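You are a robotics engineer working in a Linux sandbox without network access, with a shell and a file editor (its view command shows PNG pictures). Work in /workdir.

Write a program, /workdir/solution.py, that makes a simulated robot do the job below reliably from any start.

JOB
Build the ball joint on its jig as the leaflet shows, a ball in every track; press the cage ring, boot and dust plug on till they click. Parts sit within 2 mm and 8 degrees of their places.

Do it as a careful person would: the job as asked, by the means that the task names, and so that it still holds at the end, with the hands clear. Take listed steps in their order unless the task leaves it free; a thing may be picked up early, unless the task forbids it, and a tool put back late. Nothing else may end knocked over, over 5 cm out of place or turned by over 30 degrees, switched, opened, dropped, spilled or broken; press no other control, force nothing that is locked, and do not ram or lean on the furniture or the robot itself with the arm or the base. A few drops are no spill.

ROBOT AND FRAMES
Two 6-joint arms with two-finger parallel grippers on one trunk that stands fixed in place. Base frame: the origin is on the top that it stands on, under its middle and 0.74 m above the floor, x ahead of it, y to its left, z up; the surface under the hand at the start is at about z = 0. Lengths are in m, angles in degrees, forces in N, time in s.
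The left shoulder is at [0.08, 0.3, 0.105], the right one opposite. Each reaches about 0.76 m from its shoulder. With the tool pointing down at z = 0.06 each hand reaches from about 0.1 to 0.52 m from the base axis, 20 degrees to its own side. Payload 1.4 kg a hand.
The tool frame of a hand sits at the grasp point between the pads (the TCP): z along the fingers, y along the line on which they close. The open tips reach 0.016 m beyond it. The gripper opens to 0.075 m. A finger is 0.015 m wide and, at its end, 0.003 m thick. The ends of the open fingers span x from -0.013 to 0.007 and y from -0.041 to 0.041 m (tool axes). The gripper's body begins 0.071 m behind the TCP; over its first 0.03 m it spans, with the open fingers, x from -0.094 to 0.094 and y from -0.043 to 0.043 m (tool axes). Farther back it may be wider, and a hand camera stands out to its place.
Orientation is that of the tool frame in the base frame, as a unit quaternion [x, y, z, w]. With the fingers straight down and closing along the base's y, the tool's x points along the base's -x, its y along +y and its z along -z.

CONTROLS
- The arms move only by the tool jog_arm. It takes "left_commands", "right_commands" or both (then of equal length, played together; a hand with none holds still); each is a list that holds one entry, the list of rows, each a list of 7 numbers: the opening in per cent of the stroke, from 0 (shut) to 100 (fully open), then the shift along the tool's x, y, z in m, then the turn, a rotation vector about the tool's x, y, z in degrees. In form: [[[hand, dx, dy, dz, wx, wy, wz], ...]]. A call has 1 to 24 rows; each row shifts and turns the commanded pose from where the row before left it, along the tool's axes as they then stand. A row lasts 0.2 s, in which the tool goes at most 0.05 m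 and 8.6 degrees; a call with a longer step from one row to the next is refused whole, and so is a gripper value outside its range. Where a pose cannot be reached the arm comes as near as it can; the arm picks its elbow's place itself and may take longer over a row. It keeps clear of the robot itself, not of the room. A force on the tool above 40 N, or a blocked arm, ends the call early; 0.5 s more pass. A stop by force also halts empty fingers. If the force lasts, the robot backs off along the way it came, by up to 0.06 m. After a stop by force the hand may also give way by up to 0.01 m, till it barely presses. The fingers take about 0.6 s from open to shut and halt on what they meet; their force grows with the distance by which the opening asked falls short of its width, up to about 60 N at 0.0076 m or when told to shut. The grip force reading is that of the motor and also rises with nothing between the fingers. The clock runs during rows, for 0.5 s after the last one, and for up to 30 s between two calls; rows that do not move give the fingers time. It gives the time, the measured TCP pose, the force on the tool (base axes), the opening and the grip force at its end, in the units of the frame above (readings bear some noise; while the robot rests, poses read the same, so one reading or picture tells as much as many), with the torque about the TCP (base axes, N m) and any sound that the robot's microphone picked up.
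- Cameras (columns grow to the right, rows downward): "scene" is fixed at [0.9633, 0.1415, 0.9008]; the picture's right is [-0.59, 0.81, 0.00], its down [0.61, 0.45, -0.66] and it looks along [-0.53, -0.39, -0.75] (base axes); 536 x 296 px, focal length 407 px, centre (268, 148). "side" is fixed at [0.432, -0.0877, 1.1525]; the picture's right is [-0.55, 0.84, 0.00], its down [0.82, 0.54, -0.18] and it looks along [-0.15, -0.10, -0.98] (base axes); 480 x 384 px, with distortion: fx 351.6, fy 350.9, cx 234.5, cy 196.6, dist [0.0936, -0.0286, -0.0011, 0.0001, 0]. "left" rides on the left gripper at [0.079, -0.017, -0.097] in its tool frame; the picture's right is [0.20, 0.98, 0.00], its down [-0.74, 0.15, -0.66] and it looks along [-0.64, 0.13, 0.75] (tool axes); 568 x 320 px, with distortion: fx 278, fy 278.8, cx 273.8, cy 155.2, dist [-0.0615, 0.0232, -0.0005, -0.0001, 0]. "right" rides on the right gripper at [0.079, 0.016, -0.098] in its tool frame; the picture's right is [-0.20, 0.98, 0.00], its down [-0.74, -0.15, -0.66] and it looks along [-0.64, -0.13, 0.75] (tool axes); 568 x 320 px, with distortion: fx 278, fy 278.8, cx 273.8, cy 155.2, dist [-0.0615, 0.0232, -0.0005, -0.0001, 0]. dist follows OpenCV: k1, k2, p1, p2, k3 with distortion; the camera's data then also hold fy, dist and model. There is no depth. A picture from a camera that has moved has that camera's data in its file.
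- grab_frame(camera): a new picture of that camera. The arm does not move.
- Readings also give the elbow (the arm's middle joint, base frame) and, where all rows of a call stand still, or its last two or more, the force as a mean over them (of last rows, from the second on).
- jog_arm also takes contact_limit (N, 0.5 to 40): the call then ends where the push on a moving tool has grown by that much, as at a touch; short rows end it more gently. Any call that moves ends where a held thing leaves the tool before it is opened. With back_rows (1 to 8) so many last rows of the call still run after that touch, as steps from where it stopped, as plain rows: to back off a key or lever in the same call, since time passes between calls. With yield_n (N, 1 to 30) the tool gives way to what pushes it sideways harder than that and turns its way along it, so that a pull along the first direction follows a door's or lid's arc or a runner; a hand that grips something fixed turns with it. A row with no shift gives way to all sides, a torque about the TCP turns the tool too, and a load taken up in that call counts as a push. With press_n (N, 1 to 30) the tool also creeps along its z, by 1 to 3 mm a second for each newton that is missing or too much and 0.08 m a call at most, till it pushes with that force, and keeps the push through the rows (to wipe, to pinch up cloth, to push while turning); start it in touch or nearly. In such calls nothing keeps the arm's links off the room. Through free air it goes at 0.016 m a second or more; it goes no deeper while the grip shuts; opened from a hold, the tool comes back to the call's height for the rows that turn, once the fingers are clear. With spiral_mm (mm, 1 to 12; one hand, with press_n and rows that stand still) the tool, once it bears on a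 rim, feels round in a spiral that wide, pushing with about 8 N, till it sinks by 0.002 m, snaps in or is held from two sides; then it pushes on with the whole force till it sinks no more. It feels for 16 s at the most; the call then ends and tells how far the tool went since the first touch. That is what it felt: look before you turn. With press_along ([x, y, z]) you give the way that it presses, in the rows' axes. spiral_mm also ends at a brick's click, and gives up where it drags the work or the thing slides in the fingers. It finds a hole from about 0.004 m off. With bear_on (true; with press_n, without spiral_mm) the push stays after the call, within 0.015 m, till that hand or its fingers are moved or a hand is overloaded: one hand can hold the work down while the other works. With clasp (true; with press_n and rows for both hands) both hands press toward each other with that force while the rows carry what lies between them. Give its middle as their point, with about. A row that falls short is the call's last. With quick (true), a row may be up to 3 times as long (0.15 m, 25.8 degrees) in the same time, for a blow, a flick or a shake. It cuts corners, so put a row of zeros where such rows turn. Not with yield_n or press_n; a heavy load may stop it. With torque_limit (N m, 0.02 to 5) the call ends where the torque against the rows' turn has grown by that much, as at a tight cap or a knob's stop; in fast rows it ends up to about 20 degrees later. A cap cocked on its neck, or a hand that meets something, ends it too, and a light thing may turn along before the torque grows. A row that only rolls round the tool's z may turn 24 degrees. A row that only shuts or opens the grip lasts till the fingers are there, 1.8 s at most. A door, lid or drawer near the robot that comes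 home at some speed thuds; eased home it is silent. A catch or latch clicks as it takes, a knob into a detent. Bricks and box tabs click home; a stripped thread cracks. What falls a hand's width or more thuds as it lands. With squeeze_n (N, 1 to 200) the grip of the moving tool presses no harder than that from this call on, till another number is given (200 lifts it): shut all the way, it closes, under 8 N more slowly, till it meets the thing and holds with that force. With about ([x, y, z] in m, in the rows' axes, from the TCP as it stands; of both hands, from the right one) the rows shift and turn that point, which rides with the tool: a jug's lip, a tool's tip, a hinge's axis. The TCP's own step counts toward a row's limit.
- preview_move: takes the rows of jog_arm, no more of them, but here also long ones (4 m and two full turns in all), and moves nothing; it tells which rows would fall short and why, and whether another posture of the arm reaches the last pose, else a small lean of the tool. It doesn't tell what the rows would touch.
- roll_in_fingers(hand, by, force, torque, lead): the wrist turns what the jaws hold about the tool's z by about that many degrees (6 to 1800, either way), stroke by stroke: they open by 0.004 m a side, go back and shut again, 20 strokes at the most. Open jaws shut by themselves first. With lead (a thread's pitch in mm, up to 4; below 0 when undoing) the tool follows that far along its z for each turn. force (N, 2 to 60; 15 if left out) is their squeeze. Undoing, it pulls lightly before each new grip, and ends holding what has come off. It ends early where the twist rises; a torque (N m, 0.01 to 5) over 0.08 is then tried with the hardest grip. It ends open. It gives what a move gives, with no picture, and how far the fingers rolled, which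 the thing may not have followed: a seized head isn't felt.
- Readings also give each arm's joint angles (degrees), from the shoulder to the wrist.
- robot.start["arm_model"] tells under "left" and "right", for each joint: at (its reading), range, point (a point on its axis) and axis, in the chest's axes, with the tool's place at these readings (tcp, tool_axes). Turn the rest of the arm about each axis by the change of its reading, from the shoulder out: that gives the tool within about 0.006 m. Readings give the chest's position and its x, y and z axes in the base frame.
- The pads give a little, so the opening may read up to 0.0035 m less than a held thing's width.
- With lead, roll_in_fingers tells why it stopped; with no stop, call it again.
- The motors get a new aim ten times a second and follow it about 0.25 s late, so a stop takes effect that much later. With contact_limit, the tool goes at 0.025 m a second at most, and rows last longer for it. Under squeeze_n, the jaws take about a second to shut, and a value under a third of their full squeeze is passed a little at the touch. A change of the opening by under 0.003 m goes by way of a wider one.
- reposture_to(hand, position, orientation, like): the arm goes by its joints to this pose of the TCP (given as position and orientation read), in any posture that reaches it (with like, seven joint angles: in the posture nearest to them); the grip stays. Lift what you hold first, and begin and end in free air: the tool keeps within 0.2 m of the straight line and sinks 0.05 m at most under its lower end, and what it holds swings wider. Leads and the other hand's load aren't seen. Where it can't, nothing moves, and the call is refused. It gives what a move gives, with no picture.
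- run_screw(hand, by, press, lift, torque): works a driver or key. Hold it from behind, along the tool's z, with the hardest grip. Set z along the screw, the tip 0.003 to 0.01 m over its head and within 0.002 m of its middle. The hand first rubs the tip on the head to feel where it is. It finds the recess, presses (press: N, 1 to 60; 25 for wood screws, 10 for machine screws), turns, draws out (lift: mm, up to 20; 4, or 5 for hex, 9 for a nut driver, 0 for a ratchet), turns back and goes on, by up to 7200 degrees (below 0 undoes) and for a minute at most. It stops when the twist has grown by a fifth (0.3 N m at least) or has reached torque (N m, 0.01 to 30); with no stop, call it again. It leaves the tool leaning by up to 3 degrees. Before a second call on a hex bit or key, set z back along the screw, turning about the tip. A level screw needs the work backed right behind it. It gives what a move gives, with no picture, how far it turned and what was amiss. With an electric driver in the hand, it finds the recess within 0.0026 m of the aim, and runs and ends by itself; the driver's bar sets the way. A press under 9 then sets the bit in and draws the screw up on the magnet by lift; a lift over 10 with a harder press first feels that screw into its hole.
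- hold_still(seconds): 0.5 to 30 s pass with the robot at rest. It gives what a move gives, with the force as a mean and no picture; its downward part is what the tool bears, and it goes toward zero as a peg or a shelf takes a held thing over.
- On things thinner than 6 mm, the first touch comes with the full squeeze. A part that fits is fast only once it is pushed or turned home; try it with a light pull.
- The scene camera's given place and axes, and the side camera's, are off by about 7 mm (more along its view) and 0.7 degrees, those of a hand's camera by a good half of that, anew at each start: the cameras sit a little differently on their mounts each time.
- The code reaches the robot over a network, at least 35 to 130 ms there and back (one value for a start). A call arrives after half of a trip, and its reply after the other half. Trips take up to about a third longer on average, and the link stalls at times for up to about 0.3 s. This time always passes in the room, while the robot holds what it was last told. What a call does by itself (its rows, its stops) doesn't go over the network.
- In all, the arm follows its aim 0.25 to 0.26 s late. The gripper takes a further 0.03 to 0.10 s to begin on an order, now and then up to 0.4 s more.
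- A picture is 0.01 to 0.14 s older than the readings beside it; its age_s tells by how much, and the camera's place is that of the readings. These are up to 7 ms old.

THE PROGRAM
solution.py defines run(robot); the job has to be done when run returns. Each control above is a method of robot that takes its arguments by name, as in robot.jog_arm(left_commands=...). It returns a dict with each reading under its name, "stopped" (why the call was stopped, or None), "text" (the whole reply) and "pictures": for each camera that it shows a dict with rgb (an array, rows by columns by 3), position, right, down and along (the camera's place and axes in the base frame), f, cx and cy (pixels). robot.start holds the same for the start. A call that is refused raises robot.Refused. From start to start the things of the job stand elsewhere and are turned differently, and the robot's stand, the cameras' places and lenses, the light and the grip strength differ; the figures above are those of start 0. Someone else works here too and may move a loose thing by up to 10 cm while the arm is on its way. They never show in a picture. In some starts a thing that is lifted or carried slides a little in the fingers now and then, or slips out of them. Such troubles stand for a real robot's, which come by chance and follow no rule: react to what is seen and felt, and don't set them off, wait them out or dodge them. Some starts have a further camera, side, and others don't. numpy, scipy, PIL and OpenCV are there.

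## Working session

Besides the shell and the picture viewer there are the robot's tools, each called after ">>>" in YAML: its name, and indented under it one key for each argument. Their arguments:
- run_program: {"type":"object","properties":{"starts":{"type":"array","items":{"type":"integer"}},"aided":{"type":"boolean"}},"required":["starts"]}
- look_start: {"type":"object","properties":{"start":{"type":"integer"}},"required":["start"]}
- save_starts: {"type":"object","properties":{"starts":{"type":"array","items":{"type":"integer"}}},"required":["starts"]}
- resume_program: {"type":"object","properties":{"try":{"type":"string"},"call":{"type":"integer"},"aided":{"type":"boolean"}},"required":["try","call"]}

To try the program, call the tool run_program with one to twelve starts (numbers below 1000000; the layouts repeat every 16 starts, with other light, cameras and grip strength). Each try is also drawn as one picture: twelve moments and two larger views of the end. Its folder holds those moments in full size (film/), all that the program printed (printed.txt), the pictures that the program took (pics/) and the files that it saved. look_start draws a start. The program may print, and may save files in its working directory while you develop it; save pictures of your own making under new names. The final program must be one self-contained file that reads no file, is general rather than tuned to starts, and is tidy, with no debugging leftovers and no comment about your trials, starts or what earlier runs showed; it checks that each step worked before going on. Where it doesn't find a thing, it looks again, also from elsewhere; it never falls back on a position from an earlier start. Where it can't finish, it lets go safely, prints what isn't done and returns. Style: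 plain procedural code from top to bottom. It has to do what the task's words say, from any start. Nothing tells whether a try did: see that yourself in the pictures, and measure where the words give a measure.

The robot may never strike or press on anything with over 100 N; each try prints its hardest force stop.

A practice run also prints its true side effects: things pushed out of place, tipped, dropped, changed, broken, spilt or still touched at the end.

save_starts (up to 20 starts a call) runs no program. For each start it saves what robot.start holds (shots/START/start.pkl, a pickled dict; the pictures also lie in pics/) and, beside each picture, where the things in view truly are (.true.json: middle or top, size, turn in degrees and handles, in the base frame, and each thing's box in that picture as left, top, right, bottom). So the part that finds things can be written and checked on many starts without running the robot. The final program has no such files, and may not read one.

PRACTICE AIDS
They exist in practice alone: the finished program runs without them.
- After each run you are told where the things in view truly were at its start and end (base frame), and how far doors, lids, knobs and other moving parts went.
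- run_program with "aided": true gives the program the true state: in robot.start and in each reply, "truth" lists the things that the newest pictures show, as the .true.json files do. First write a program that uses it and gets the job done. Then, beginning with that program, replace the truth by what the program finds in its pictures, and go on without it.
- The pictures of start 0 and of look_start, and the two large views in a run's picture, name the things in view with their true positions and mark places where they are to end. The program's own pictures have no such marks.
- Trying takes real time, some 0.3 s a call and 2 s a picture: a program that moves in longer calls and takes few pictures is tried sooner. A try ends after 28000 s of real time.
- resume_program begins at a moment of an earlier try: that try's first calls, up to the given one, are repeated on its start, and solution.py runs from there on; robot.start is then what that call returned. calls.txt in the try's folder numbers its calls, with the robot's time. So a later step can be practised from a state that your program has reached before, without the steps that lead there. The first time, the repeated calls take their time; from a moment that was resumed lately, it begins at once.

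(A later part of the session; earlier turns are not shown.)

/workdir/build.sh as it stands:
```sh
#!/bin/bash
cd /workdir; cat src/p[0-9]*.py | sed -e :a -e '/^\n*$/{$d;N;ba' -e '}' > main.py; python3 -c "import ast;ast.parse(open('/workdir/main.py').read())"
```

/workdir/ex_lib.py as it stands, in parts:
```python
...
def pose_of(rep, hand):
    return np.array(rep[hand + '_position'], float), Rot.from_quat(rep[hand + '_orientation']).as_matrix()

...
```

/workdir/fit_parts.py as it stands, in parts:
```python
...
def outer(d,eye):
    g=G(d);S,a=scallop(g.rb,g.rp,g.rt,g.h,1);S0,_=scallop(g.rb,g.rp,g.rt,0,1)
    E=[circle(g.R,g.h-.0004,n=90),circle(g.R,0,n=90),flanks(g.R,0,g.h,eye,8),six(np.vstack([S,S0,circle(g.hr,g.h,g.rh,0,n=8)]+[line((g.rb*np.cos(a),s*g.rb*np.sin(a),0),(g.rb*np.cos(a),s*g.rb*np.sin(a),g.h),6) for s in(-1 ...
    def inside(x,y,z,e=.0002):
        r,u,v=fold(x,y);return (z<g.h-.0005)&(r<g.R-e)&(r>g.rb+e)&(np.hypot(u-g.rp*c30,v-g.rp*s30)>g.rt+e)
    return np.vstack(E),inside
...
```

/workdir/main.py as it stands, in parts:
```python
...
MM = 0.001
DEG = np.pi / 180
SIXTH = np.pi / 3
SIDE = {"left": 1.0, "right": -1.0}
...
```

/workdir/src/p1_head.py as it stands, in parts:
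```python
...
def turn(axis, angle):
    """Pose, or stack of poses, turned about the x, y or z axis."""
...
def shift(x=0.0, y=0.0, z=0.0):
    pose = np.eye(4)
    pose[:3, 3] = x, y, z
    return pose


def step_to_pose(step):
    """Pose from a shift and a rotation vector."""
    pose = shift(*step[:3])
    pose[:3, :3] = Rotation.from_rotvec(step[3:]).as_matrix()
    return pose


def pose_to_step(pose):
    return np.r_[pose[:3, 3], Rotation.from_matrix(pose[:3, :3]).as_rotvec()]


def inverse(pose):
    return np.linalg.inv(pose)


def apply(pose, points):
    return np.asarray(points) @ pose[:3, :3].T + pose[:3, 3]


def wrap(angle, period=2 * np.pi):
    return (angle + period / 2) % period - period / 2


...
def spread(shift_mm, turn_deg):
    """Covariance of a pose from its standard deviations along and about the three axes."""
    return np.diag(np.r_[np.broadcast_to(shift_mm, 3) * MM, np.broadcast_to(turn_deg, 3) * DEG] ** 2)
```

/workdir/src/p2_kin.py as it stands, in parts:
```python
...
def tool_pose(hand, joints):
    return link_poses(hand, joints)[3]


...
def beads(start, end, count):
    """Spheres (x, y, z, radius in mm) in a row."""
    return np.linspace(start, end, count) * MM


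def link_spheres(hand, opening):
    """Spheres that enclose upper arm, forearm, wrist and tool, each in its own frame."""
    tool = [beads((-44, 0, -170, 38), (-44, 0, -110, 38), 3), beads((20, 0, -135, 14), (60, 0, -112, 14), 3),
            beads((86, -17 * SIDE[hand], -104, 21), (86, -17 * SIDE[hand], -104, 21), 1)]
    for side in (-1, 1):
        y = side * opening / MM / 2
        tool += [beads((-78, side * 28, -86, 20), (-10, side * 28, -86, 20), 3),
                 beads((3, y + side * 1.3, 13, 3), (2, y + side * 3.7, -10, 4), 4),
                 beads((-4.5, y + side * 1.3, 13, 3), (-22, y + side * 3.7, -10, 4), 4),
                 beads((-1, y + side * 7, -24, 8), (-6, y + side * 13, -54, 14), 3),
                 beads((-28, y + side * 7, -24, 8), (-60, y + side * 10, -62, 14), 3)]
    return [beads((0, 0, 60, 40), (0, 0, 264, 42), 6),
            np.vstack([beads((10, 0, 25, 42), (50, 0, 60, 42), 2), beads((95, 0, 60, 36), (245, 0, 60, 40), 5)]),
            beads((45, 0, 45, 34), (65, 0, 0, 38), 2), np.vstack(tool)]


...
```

View /workdir/tmp/m1.png

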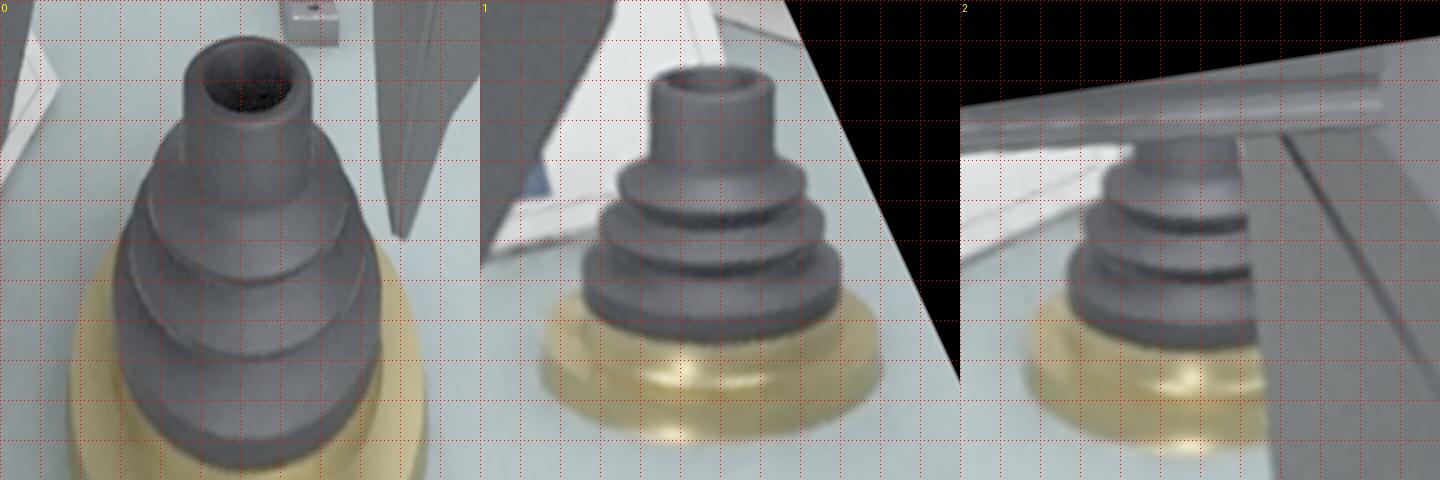

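```bash
cd /workdir; python3 - <<'E'
s=open('src/p2_kin.py').read()
s=s.replace("""beads((-28, y + side * 7, -24, 8), (-60, y + side * 10, -62, 14), 3)]""","""beads((-30, y + side * 7, -24, 8), (-78, y + side * 10, -70, 16), 4)]""")
s=s.replace("beads((86, -17 * SIDE[hand], -104, 21), (86, -17 * SIDE[hand], -104, 21), 1)]","beads((86, -17 * SIDE[hand], -106, 20), (86, -17 * SIDE[hand], -106, 20), 1)]")
open('src/p2_kin.py','w').write(s)
E
cat > src/p3_shapes.py <<'E'
# ---------------------------------------------------------------- the shapes of jig and parts (mm)
#
# Each shape stands on z = 0. Lobes, bolt holes, cage fingers and hexagon corners lie on its x axis,
# ball tracks 30 degrees from it; the jig's label is on its -x side. A shape has
#   edges   rows of a point and the edge's direction there
#   walls   cones (r0, z0, r1, z1) whose outline depends on the view
#   solid   tells which points lie inside it
#   hull    upright cylinders (x, y, radius, top) that enclose it
#   period  the turn after which it looks the same, 0 if it is round

def circle(radius, z, x=0.0, y=0.0, start=0.0, end=2 * np.pi):
    count = max(4, int(radius * (end - start) / 2.5), int((end - start) * 1.3))
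    a = start + (np.arange(count) + 0.5) * (end - start) / count
    return np.c_[x + radius * np.cos(a), y + radius * np.sin(a), np.full(count, z), -np.sin(a), np.cos(a), 0 * a]


def line(start, end):
    start, span = np.array(start, float), np.subtract(end, start)
    count = max(2, int(np.linalg.norm(span) / 2.5))
    along = (np.arange(count)[:, None] + 0.5) / count
    return np.c_[start + along * span, np.tile(span / np.linalg.norm(span), (count, 1))]


def rectangle(x0, x1, y, z):
    corners = [(x0, -y, z), (x1, -y, z), (x1, y, z), (x0, y, z)]
    return np.vstack([line(corners[i - 1], corners[i]) for i in range(4)])


def sixfold(*edges):
    edges = np.vstack(edges)
    return np.vstack([np.c_[apply(t, edges[:, :3]), apply(t, edges[:, 3:])] for t in turn("z", np.arange(6) * SIXTH)])


def hexagon(corner, z):
    return sixfold(line((corner, 0, z), (corner / 2, corner * np.sin(SIXTH), z)))


def tracked_wall(radius, pitch, track, top, outward):
    """Edges of a cylinder wall into which six ball tracks are cut."""
    land = SIXTH / 2 - np.arccos((radius ** 2 + pitch ** 2 - track ** 2) / (2 * radius * pitch))
    mouth = np.arccos((radius ** 2 - pitch ** 2 - track ** 2) / (2 * track * pitch))
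    start, end = (-mouth, mouth) if outward else (mouth, 2 * np.pi - mouth)
    x, y = radius * np.cos(land), radius * np.sin(land)
    edges = [line((x, side * y, 0), (x, side * y, top)) for side in (-1, 1)]
    for z in (0, top):
        edges += [circle(radius, z, 0, 0, -land, land),
                  circle(track, z, pitch * np.cos(SIXTH / 2), pitch / 2, SIXTH / 2 + start, SIXTH / 2 + end)]
    return sixfold(*edges)


def folded(x, y):
    """Radius of points, and their x and y once turned and mirrored into the first 30 degrees."""
    radius, angle = np.hypot(x, y), abs(wrap(np.arctan2(y, x), SIXTH))
    return radius, radius * np.cos(angle), radius * np.sin(angle)


def off_track(u, v, pitch):
    return np.hypot(u - pitch * np.cos(SIXTH / 2), v - pitch / 2)


def revolved(profile, bore=-1.0):
    """Solid of revolution from its outside (radius, height), bottom to top."""
    radii, heights = np.array(profile, float).T

    def solid(x, y, z):
        radius = np.hypot(x, y)
        return (radius > bore + 0.3) & (radius < np.interp(z, heights, radii, left=0, right=0) - 0.3)
    return solid


def jig_solid(x, y, z):
    radius, u, v = folded(x, y)
    post = (u + v * np.tan(SIXTH / 2) < np.interp(z, [43, 49], [9.0, 5.3])) & (z < 48.8)
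    discs = radius < np.interp(z, [19.1, 19.2, 23, 24.8], [41.0, 28.2, 28.2, 26.5], right=0)
    return post | discs | (abs(x) < 55.5) & (abs(y) < 61.7) & (z < 9.3)


def outer_solid(x, y, z):
    radius, u, v = folded(x, y)
    return (z > 0) & (z < 25.5) & (radius > 29.4) & (radius < 39.7) & (off_track(u, v, 27.7) > 8.1)


def inner_solid(x, y, z):
    radius, u, v = folded(x, y)
    return (z > 0) & ((radius < 15.1) & (z < 32.7) | (z < 19.4) & (radius < 22.5) & (off_track(u, v, 28.3) > 8.3))


def cage_solid(x, y, z):
    radius, _, v = folded(x, y)
    width = np.interp(radius, [23.9, 28.1], [3.7, 5.8]) * np.interp(z, [14.3, 18.3], [1, 0.2], right=0)
    return (z > 0) & (radius > 24.1) & (radius < 27.9) & ((z < 2.5) | (v < width))


def cage_finger():
    edges = [circle(28.1, 2.7, 0, 0, 0.215, SIXTH - 0.215), circle(23.9, 2.7, 0, 0, 0.164, SIXTH - 0.164)]
    for side in (-1, 1):
        for x, y, tip in ((27.45, 6.0, 28.0), (23.6, 3.9, 24.8)):
            edges += [line((x, side * y, 2.7), (x, side * y, 14.3)), line((x, side * y, 14.3), (tip, side, 18.5))]
    return np.vstack(edges)


def shape(edges, walls, solid, hull, period=0.0):
    hull = np.array(hull, float) * MM
    return {"edges": np.vstack(edges), "walls": walls, "solid": solid, "hull": hull, "period": period,
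            "radius": (np.hypot(hull[:, 0], hull[:, 1]) + hull[:, 2]).max(), "height": hull[:, 3].max()}


SCREWS = [(x, y) for x in (-45.4, 45.4) for y in (-51.5, 51.5)]
BOOT_OUTSIDE = [(43, 0), (43, 7), (32, 8), (32, 22), (25, 29), (28, 33), (20.5, 39), (23.5, 43), (15.5, 49), (15.5, 69)]
SHAPES = {
    "jig": shape([rectangle(-55.8, 55.8, 62, 9.5), rectangle(-55.8, 55.8, 62, 0), circle(41.3, 19.4), circle(41.3, 10),
                  circle(28.5, 19.4), hexagon(5.6, 49.1), hexagon(9.3, 25),
                  sixfold(line((9.3, 0, 25), (9.3, 0, 43)), line((9.3, 0, 43), (5.6, 0, 49.1)))]
                 + [circle(4.4, 11.8, x, y) for x, y in SCREWS], [], jig_solid,
                 [(0, 0, 60, 10), (0, 0, 41.5, 25), (0, 0, 9.3, 49)] + [(x, y, 9, 12.5) for x, y in SCREWS], np.pi),
    "outer race": shape([circle(40, 25.6), circle(40, 0), tracked_wall(29.2, 27.7, 7.9, 26, True),
                         sixfold(circle(1.9, 26, 34.5))], [(40, 0, 40, 26)], outer_solid, [(0, 0, 40, 26)], SIXTH),
    "ball cage": shape([circle(28.1, 0), circle(23.9, 0), sixfold(cage_finger())], [], cage_solid,
                       [(0, 0, 28.1, 18.5)], SIXTH),
    "inner race": shape([circle(15.4, 32.9), circle(15.4, 19.6), hexagon(9.6, 34), tracked_wall(22.7, 28.3, 8.1, 19.6, False)],
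                        [(15.4, 19.6, 15.4, 33)], inner_solid, [(0, 0, 22.7, 19.6), (0, 0, 15.4, 34)], SIXTH),
    "ball": shape([np.zeros((0, 6))], [], lambda x, y, z: x ** 2 + y ** 2 + (z - 7.5) ** 2 < 7.3 ** 2, [(0, 0, 7.5, 15)]),
    "cage ring": shape([circle(27.9, 0.6), circle(27.9, 11.2), circle(24.1, 11.2), circle(24.1, 0.6)], [(27.9, 1, 27.9, 11)],
                       revolved([(27.9, 0.6), (27.9, 11)], 24.1), [(0, 0, 27.9, 12)]),
    "boot": shape([circle(43, 0), circle(43, 7), circle(32, 16), circle(32, 22), circle(28, 33), circle(23.5, 43),
                   circle(15.5, 69), circle(11, 69)], [(15.5, 49, 15.5, 69)], revolved(BOOT_OUTSIDE),
                  [(0, 0, 43.5, 8), (0, 0, 32.5, 25), (0, 0, 28, 36), (0, 0, 23.5, 46), (0, 0, 15.5, 69.5)]),
    "dust plug": shape([circle(15, 10.5), circle(15, 12.8), circle(7.5, 13), circle(7.5, 28.6)], [(7.5, 13, 7.5, 28.6)],
                       revolved([(10, 0), (10, 10.5), (15, 10.6), (15, 12.5), (7.5, 12.6), (7.5, 28.4)]),
                       [(0, 0, 15, 13), (0, 0, 7.5, 29)]),
}


def outline(kind, eye):
    """Edges (m) of a shape as they appear from an eye given in the shape's frame."""
    eye = eye / MM
    edges = [SHAPES[kind]["edges"]]
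    facing = np.arctan2(eye[1], eye[0])
    for r0, z0, r1, z1 in SHAPES[kind]["walls"]:
        ratio = (r0 + (r1 - r0) * (eye[2] - z0) / (z1 - z0)) / np.hypot(eye[0], eye[1])
        for a in facing + np.array([-1, 1]) * np.arccos(np.clip(ratio, -1, 1)):
            edges.append(line((r0 * np.cos(a), r0 * np.sin(a), z0), (r1 * np.cos(a), r1 * np.sin(a), z1)))
    if kind == "ball":
        rim = circle(15, 0) * [0.5, 0.5, 1, 1, 1, 1]
        toward = turn("z", facing) @ turn("y", np.arctan2(np.hypot(eye[0], eye[1]), eye[2] - 7.5))
        edges.append(np.c_[apply(toward, rim[:, :3]) + [0, 0, 7.5], apply(toward, rim[:, 3:])])
    return np.vstack(edges) * [MM, MM, MM, 1, 1, 1]


def finger_edges(hand, opening):
    """Outline (m) of the two open fingers as the hand's camera sees it, in the tool frame."""
    edges = []
    for side in (-1, 1):
        def at(x, out, z):
            return x, side * (opening / MM / 2 + out), z
        edges += [line(at(5.93, 2.62, 15.82), at(5.93, 7.43, -10.83)), line(at(5.93, 7.43, -10.83), at(5.93, 19.64, -40)),
                  line(at(5.93, 0, 15.82), at(5.93, 2.62, 15.82)), line(at(5.93, 0, 15.82), at(-7.28, 0, 15.82)),
                  line(at(-7.28, -0.08, 15.82), at(-49, 2.03, -33))]
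    return np.vstack(edges) * [MM, MM, MM, 1, 1, 1]


E
cat > src/p4_vision.py <<'E'
# ---------------------------------------------------------------- fitting shapes to pictures
#
# A view holds a picture, its lens and the camera's pose; a hand camera's view also holds the tool's
# pose and opening. A thing is a dict with a kind and a pose in the base frame.

def make_view(picture, camera=None):
    if camera is None:
        camera = shift(*picture["position"])
        camera[:3, :3] = Rotation.from_matrix(np.array([picture["right"], picture["down"], picture["along"]]).T).as_matrix()
    rgb = np.ascontiguousarray(picture["rgb"][..., :3])
    tones = np.sqrt(cv2.GaussianBlur(rgb.astype(np.float32), (0, 0), 0.6) + 8) * 16
    gx, gy = cv2.Sobel(tones, -1, 1, 0) / 8, cv2.Sobel(tones, -1, 0, 1) / 8
    energy = (gx * gx + gy * gy).sum(2)
    grain = np.dstack([(gx * gx - gy * gy).sum(2), 2 * (gx * gy).sum(2)]) / (energy + 16)[..., None]
    lens = np.array([[picture["f"], 0, picture["cx"]], [0, picture.get("fy", picture["f"]), picture["cy"]], [0, 0, 1]], float)
    return {"rgb": rgb, "tones": tones, "energy": energy, "grain": grain, "camera": camera, "lens": lens,
            "distortion": np.array(picture.get("dist", np.zeros(5)), float), "fingers": np.zeros(rgb.shape[:2], bool)}


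def project(view, points):
    """Pixels of points in the base frame; far outside the picture for those behind or beside the camera."""
    local = (np.asarray(points) - view["camera"][:3, 3]) @ view["camera"][:3, :3]
    depth = np.maximum(local[..., 2], 1e-3)
    x, y = np.clip(local[..., 0] / depth, -3, 3), np.clip(local[..., 1] / depth, -3, 3)
    k1, k2, p1, p2, k3 = view["distortion"]
    r2 = np.minimum(x * x + y * y, 1.8)
    gain = 1 + r2 * (k1 + r2 * (k2 + r2 * k3))
    u = x * gain + 2 * p1 * x * y + p2 * (r2 + 2 * x * x)
    v = y * gain + p1 * (r2 + 2 * y * y) + 2 * p2 * x * y
    return np.stack([u, v], -1) * view["lens"][[0, 1], [0, 1]] + view["lens"][:2, 2]


def rays(view, pixels):
    flat = cv2.undistortPoints(np.asarray(pixels, float).reshape(-1, 1, 2), view["lens"], view["distortion"])[:, 0]
    along = np.c_[flat, np.ones(len(flat))] @ view["camera"][:3, :3].T
    return along / np.linalg.norm(along, axis=1, keepdims=True)


def on_level(view, pixels, z):
    """Where the pixels' rays meet the height z."""
    along, eye = rays(view, pixels), view["camera"][:3, 3]
    return eye + along * ((z - eye[2]) / np.minimum(along[:, 2], -1e-3))[:, None]


def sample(image, pixels, smooth=cv2.INTER_LINEAR):
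    """Values of an image at pixels given as a table or a grid; 0 outside."""
    grid = np.asarray(pixels, np.float32)
    if grid.ndim == 2:
        return sample(image, grid[:, None], smooth)[:, 0] if len(grid) else np.zeros((0,) + image.shape[2:])
    return cv2.remap(image, grid[..., 0], grid[..., 1], smooth)


def in_picture(view, pixels, border=3):
    return ((pixels >= border) & (pixels <= np.array(view["rgb"].shape[1::-1]) - 1 - border)).all(-1)


def behind_fingers(points, eye, opening, grow=1.2):
    """Which points, given like the eye in the tool frame, the gripper hides."""
    eye, span = eye / MM, (points - eye) / MM
    first = np.clip((14 - eye[0]) / np.minimum(span[:, 0], -1e-6), 0, 1)
    last = np.clip((16 + grow - eye[2]) / np.maximum(span[:, 2], 1e-6), first, 1)
    along = first[:, None] + (last - first)[:, None] * np.linspace(0, 1, 40)
    x, y, z = (eye[i] + along * span[:, i:i + 1] for i in range(3))
    out = abs(y) - opening / MM / 2
    finger = (out > -grow) & (out < np.interp(z, [-53, -10.8, 15.8], [25.5, 7.4, 2.6]) + grow) & (z < 15.9 + grow)
    finger &= (x < 6 + grow) & (x > -7.3 - 0.86 * (15.8 - z) - 1.5 * grow)
    return (finger | (z < -56) & (x < 14.1) & (abs(y) < 78)).any(1)


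def finger_mask(view):
    height, width = view["rgb"].shape[:2]
    pixels = np.dstack(np.meshgrid(np.arange(1, width, 3.0), np.arange(1, height, 3.0)))
    to_tool, eye = inverse(view["tool"]), view["camera"][:3, 3]
    covered = behind_fingers(apply(to_tool, eye + rays(view, pixels)), apply(to_tool, eye), view["opening"])
    return np.kron(covered.reshape(pixels.shape[:2]), np.ones((4, 4), bool)[:3, :3])[:height, :width]


def behind_thing(points, eye, thing):
    """Which points a thing hides from the eye."""
    form, to_thing = SHAPES[thing["kind"]], inverse(thing["pose"])
    start = apply(to_thing, points)
    along = apply(to_thing, eye) - start
    along /= np.linalg.norm(along, axis=1, keepdims=True)
    to_middle = [0, 0, form["height"] / 2] - start
    nearest = (to_middle * along).sum(1)
    chord = form["radius"] ** 2 + form["height"] ** 2 / 4 - (to_middle ** 2).sum(1) + nearest ** 2
    half = np.sqrt(np.maximum(chord, 0))
    near = (chord > 0) & (nearest + half > 0)
    first = np.maximum(nearest - half, 1.5 * MM)[near, None]
    steps = first + ((nearest + half)[near, None] - first) * np.linspace(0, 1, 44) ** 1.4
    x, y, z = ((start[near, i:i + 1] + steps * along[near, i:i + 1]) / MM for i in range(3))
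    hidden = np.zeros(len(points), bool)
    hidden[near] = form["solid"](x, y, z).any(1)
    return hidden


def in_sight(view, points, things):
    """Which points lie in the picture and are hidden neither by the gripper nor by the things."""
    eye = view["camera"][:3, 3]
    seen = in_picture(view, project(view, points))
    if "tool" in view:
        to_tool = inverse(view["tool"])
        seen[seen] = ~behind_fingers(apply(to_tool, points[seen]), apply(to_tool, eye), view["opening"])
    for thing in things:
        seen[seen] = ~behind_thing(points[seen], eye, thing)
    return seen


def seen_edges(view, thing, others=(), fixed=()):
    """Visible edges of a thing and of those fixed to it, in the thing's frame."""
    eye, to_thing, found = view["camera"][:3, 3], inverse(thing["pose"]), []
    for member in [thing, *fixed]:
        edges = outline(member["kind"], apply(inverse(member["pose"]), eye))
        edges = edges[in_sight(view, apply(member["pose"], edges[:, :3]), [thing, *fixed, *others])]
        relative = to_thing @ member["pose"]
        found.append(np.c_[apply(relative, edges[:, :3]), edges[:, 3:] @ relative[:3, :3].T])
    return np.vstack(found)


def edge_pixels(view, pose, edges):
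    """Pixels of edge points and the edges' normals there."""
    pixels = project(view, apply(pose, edges[:, :3]))
    along = project(view, apply(pose, edges[:, :3] + 1e-4 * edges[:, 3:])) - pixels
    return pixels, along[:, ::-1] * [-1, 1] / (np.linalg.norm(along, axis=1, keepdims=True) + 1e-12)


def doubled(normals):
    return np.c_[normals[:, 0] ** 2 - normals[:, 1] ** 2, 2 * normals[:, 0] * normals[:, 1]].astype(np.float32)


def agreement(view, pose, edges):
    """How well the picture's edges follow the given ones: 1 at best, about 0 by chance."""
    pixels, normals = edge_pixels(view, pose, edges)
    return float((sample(view["grain"], pixels) * doubled(normals)).sum() / (len(edges) + 4))


def agreement_map(view, pose, edges, reach, grain=None):
    """The agreement for every shift in the picture by up to reach pixels."""
    pixels, normals = edge_pixels(view, pose, edges)
    low = np.floor(pixels.min(0)).astype(int) - 3
    size = np.ceil(pixels.max(0)).astype(int) + 4 - low
    stencil = np.zeros((size[1], size[0], 2), np.float32)
    cells = np.round(pixels).astype(int) - low
    np.add.at(stencil, (cells[:, 1], cells[:, 0]), doubled(normals))
    window = cv2.warpAffine(view["grain"] if grain is None else grain, np.c_[np.eye(2), reach - low].astype(float),
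                            tuple(int(v) for v in size + 2 * reach), flags=cv2.INTER_NEAREST)
    return cv2.matchTemplate(window, cv2.GaussianBlur(stencil, (0, 0), 0.9), cv2.TM_CCORR) / (len(edges) + 4)


def edge_offsets(view, pixels, normals, reach):
    """Distance along each normal to the nearest clear edge, and a weight for it."""
    steps = np.arange(-reach - 1, reach + 1.01, 0.5)
    across = pixels[:, None] + steps[None, :, None] * normals[:, None]
    sideways = (normals[:, ::-1] * [1, -1])[:, None]
    profile = sum(sample(view["tones"], across + k * sideways, cv2.INTER_CUBIC) for k in (-1, 0, 1)) / 3
    slope = np.linalg.norm(profile[:, 2:] - profile[:, :-2], axis=2)
    before, here, after, steps = slope[:, :-2], slope[:, 1:-1], slope[:, 2:], steps[2:-2]
    merit = np.where((here >= before) & (here > after), np.sqrt(here) * np.exp(-(steps / reach) ** 2), 0)
    best = np.arange(len(pixels)), merit.argmax(1)
    fine = 0.25 * (before[best] - after[best]) / np.minimum(before[best] - 2 * here[best] + after[best], -1e-6)
    found = (merit[best] > 0) & in_picture(view, pixels, reach + 2)
    return np.where(found, steps[best[1]] + fine, 0), found * here[best] ** 2 / (here[best] ** 2 + 36)


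def pixel_slopes(view, pose, points):
    """Change of the points' pixels with a small step of the pose: (points, 2, 6)."""
    pixels = project(view, apply(pose, points))
    return np.stack([project(view, apply(pose @ step_to_pose(step), points)) - pixels for step in np.eye(6) * 1e-6], -1) * 1e6


def refine(view, pose, edges, guess, covariance, reaches=(3, 2.5, 2, 1.5, 1.5)):
    """Pull the pose onto the picture's edges. Also gives what the picture alone says: information and pull."""
    stiffness = np.linalg.inv(covariance)
    for reach in reaches:
        pixels, normals = edge_pixels(view, pose, edges)
        offsets, weights = edge_offsets(view, pixels, normals, reach)
        slopes = (pixel_slopes(view, pose, edges[:, :3]) * normals[:, :, None]).sum(1)
        weights = weights / 0.3 ** 2 * min(1.0, 60 / max(weights.sum(), 1))
        away, step = pose_to_step(inverse(guess) @ pose), np.zeros(6)
        for _ in range(5):
            robust = weights / (1 + ((offsets - slopes @ step) / (reach / 3.5)) ** 2)
            information, pull = slopes.T @ (robust[:, None] * slopes), slopes.T @ (robust * offsets)
            step = np.linalg.solve(information + stiffness, pull - stiffness @ away)
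        pose = pose @ step_to_pose(step)
    return pose, information, pull - information @ step


def locate(view, thing, covariance, others=(), fixed=(), variants=None):
    """Fit a thing near its pose, which is uncertain by the covariance (in the thing's own frame).

    The search also starts from each variant, a pose relative to the thing's. Gives the best fit with its
    score, or None if too little of the thing is in sight.
    """
    guess, form = thing["pose"], SHAPES[thing["kind"]]
    middle = np.array([[0, 0, form["height"] / 2]])
    grain = view["grain"] * ~view["fingers"][..., None] if thing.get("place") != "hand" else view["grain"]

    def edges_at(pose):
        carried = [dict(member, pose=pose @ inverse(guess) @ member["pose"]) for member in fixed]
        return seen_edges(view, dict(thing, pose=pose), others, carried)

    starts = []
    for variant in [np.eye(4)] if variants is None else variants:
        pose = guess @ variant
        edges = edges_at(pose)
        if len(edges) < 12:
            continue
        slopes = pixel_slopes(view, guess, middle)[0]
        scatter = slopes @ covariance @ slopes.T + 0.5 * np.eye(2)
        reach = int(np.clip(3 * np.sqrt(np.linalg.eigvalsh(scatter)[1]), 2, 110))
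        shifts = np.dstack(np.meshgrid(*[np.arange(-reach, reach + 1.0)] * 2))
        surprise = (shifts @ np.linalg.inv(scatter) * shifts).sum(2)
        merit = agreement_map(view, pose, edges, reach, grain) - 0.006 * surprise
        moved = shifts.reshape(-1, 2)[merit.argmax()]
        target, gain = project(view, apply(guess, middle))[0] + moved, covariance @ slopes.T @ np.linalg.inv(scatter)
        step = gain @ moved
        for _ in range(3):
            step = step + gain @ (target - project(view, apply(guess @ step_to_pose(step), middle))[0])
        starts.append((merit.max(), guess @ step_to_pose(step) @ variant, guess @ variant))
    best = None
    for _, pose, origin in sorted(starts, key=lambda start: -start[0])[:3]:
        for reaches in ((4, 3, 3), (2.5, 2, 1.5, 1.5)):
            edges = edges_at(pose)
            if len(edges) < 12:
                break
            to_origin = adjoint(inverse(origin) @ guess)
            pose, information, pull = refine(view, pose, edges, origin, to_origin @ covariance @ to_origin.T, reaches)
        else:
            fit = {"pose": pose, "information": information, "pull": pull, "points": len(edges),
                   "score": agreement(view, pose, edges)}
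            if best is None or fit["score"] > best["score"]:
                best = fit
    return best


def adjoint(pose):
    """Matrix that carries a small step from a pose's own frame into its parent's."""
    matrix, (x, y, z) = np.kron(np.eye(2), pose[:3, :3]), pose[:3, 3]
    matrix[:3, 3:] = np.array([[0, -z, y], [z, 0, -x], [-y, x, 0]]) @ pose[:3, :3]
    return matrix


def headings(kind, step=6 * DEG):
    """Variants that try every heading in which a shape looks different."""
    period = SHAPES[kind]["period"]
    return list(turn("z", np.arange(-period / 2, period / 2 - 1e-6, step))) if period else None


E
cat > src/p5_calib.py <<'E'
# ---------------------------------------------------------------- correcting the arms' readings
#
# One Kalman filter holds, for each arm, the error of each joint reading (a lasting offset, a passing
# one and the play) and the error of its camera's mount, and besides these the jig's place.

MOUNTS = {"left": (78.56, -16.32, -97.38, -34.35, -27.97, 74.69), "right": (78.65, 16.21, -98.46, -29.52, -36.22, 96.81)}
FIRST_ERROR = {"left": 0, "right": 24}
JIG_PLACE = slice(48, 51)
OFFSET_SPREAD = np.array([1.0, 1.0, 1.2, 2.5, 2.5, 3.5]) * DEG
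PASSING_SPREAD = np.array([0.1, 0.1, 0.12, 0.2, 0.2, 0.2]) * DEG
PLAY = np.array([0.12, 0.03, 0.03, 0.1, 0.08, 0.05]) * DEG


def errors_of(hand, group):
    """Where an arm's offsets (0), passing offsets (1), play (2) or mount error (3) lie in the filter's state."""
    return slice(FIRST_ERROR[hand] + 6 * group, FIRST_ERROR[hand] + 6 * group + 6)


def start_filter(job):
    job["state"] = np.r_[np.tile(np.r_[np.zeros(12), PLAY, np.zeros(6)], 2), np.zeros(3)]
    arm = np.r_[OFFSET_SPREAD, PASSING_SPREAD, np.full(6, 0.08 * DEG), np.full(3, 4 * MM), np.full(3, 0.25 * DEG)]
    job["covariance"] = np.diag(np.r_[arm, arm, 15 * MM, 15 * MM, 3 * DEG] ** 2)


def joint_errors(job, hand, state=None, slack=None):
    state = job["state"] if state is None else state
    slack = job[hand]["slack"] if slack is None else slack
    return state[errors_of(hand, 0)] + state[errors_of(hand, 1)] - state[errors_of(hand, 2)] * slack


def true_joints(job, hand, state=None):
    return job[hand]["joints"] + joint_errors(job, hand, state)


def true_tool(job, hand, state=None):
    return tool_pose(hand, true_joints(job, hand, state))


def mount(job, hand, state=None):
    """The camera's pose in the tool frame."""
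    error = (job["state"] if state is None else state)[errors_of(hand, 3)]
    return step_to_pose(np.array(MOUNTS[hand]) * np.r_[[MM] * 3, [DEG] * 3] + np.r_[error[:3], 0, 0, 0]) @ step_to_pose(np.r_[0, 0, 0, error[3:]])


def jig_pose(job, state=None):
    x, y, heading = (job["state"] if state is None else state)[JIG_PLACE]
    return shift(x, y) @ turn("z", heading)


def let_drift(job, hand, travel):
    """The passing offsets are forgotten as the joints travel."""
    kept = np.exp(-(travel + 0.3 * travel.max()) / (25 * DEG))
    scale = np.ones(len(job["state"]))
    scale[errors_of(hand, 1)] = kept
    job["state"] = job["state"] * scale
    job["covariance"] = job["covariance"] * np.outer(scale, scale)
    job["covariance"][errors_of(hand, 1), errors_of(hand, 1)] += np.diag((1 - kept ** 2) * PASSING_SPREAD ** 2)


def state_slopes(relative, state):
    """Change of a pose, given as a function of the filter's state, with that state."""
    back = inverse(relative(state))
    return np.array([pose_to_step(back @ relative(state + step)) for step in np.eye(len(state)) * 1e-6]).T * 1e6


def seen_by(job, hand, placed):
    """A thing's pose in the camera's frame as a function of the state; placed gives it in the base frame."""
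    return lambda state: inverse(true_tool(job, hand, state) @ mount(job, hand, state)) @ placed(state)


def uncertainty(job, relative):
    slopes = state_slopes(relative, job["state"])
    return slopes @ job["covariance"] @ slopes.T


def learn(job, view, fit, relative, floor):
    """Take a fit into the filter; floor is the covariance of what no picture can tell better."""
    measured = inverse(view["camera"]) @ fit["pose"]
    soften = np.linalg.inv(np.eye(6) + fit["information"] @ floor)
    information, pull = soften @ fit["information"], soften @ fit["pull"]
    before, state, stiffness = job["state"], job["state"], np.linalg.inv(job["covariance"])
    for _ in range(3):
        slopes = state_slopes(relative, state)
        miss = pose_to_step(inverse(measured) @ relative(state))
        total = stiffness + slopes.T @ information @ slopes
        state = state + np.linalg.solve(total, slopes.T @ (pull - information @ miss) - stiffness @ (state - before))
    job["state"], job["covariance"] = state, np.linalg.inv(total)
    place_view(job, view)


def place_view(job, view):
    """Give a hand camera's view, taken in the arm's present posture, its best known pose."""
    view["tool"] = true_tool(job, view["hand"])
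    view["camera"] = view["tool"] @ mount(job, view["hand"])


def look(job, hand):
    """A new view from a hand's camera."""
    view = make_view(job["robot"].grab_frame(camera=hand)["pictures"][hand], np.eye(4))
    view.update(hand=hand, opening=job[hand]["opening"])
    place_view(job, view)
    view["fingers"] = finger_mask(view)
    return view


def learn_mount(job, hand):
    """Find where the camera truly sits from the open fingers in its picture."""
    view = look(job, hand)
    tool, edges, best = view["tool"], finger_edges(hand, view["opening"]), (-1.0, None)
    for depth in np.arange(-12, 13, 3) * MM:
        pose = shift(*(view["camera"][:3, 2] * depth)) @ tool
        merit = agreement_map(view, pose, edges, 36)
        row, column = np.unravel_index(merit.argmax(), merit.shape)
        aside = view["camera"][:3, :2] @ [column - 36, row - 36] * (0.112 + depth) / view["lens"][0, 0]
        if merit.max() > best[0]:
            best = merit.max(), shift(*aside) @ pose

    def relative(state):
        return inverse(mount(job, hand, state))
    pose, information, pull = refine(view, best[1], edges, tool, uncertainty(job, relative), (5, 4, 3, 2, 1.5, 1.5))
    if agreement(view, pose, edges) < 0.5:
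        return False
    learn(job, view, {"pose": pose, "information": information, "pull": pull}, relative, spread(0.15, 0.1))
    return True


E
./build.sh
```

```text
(no output)
```

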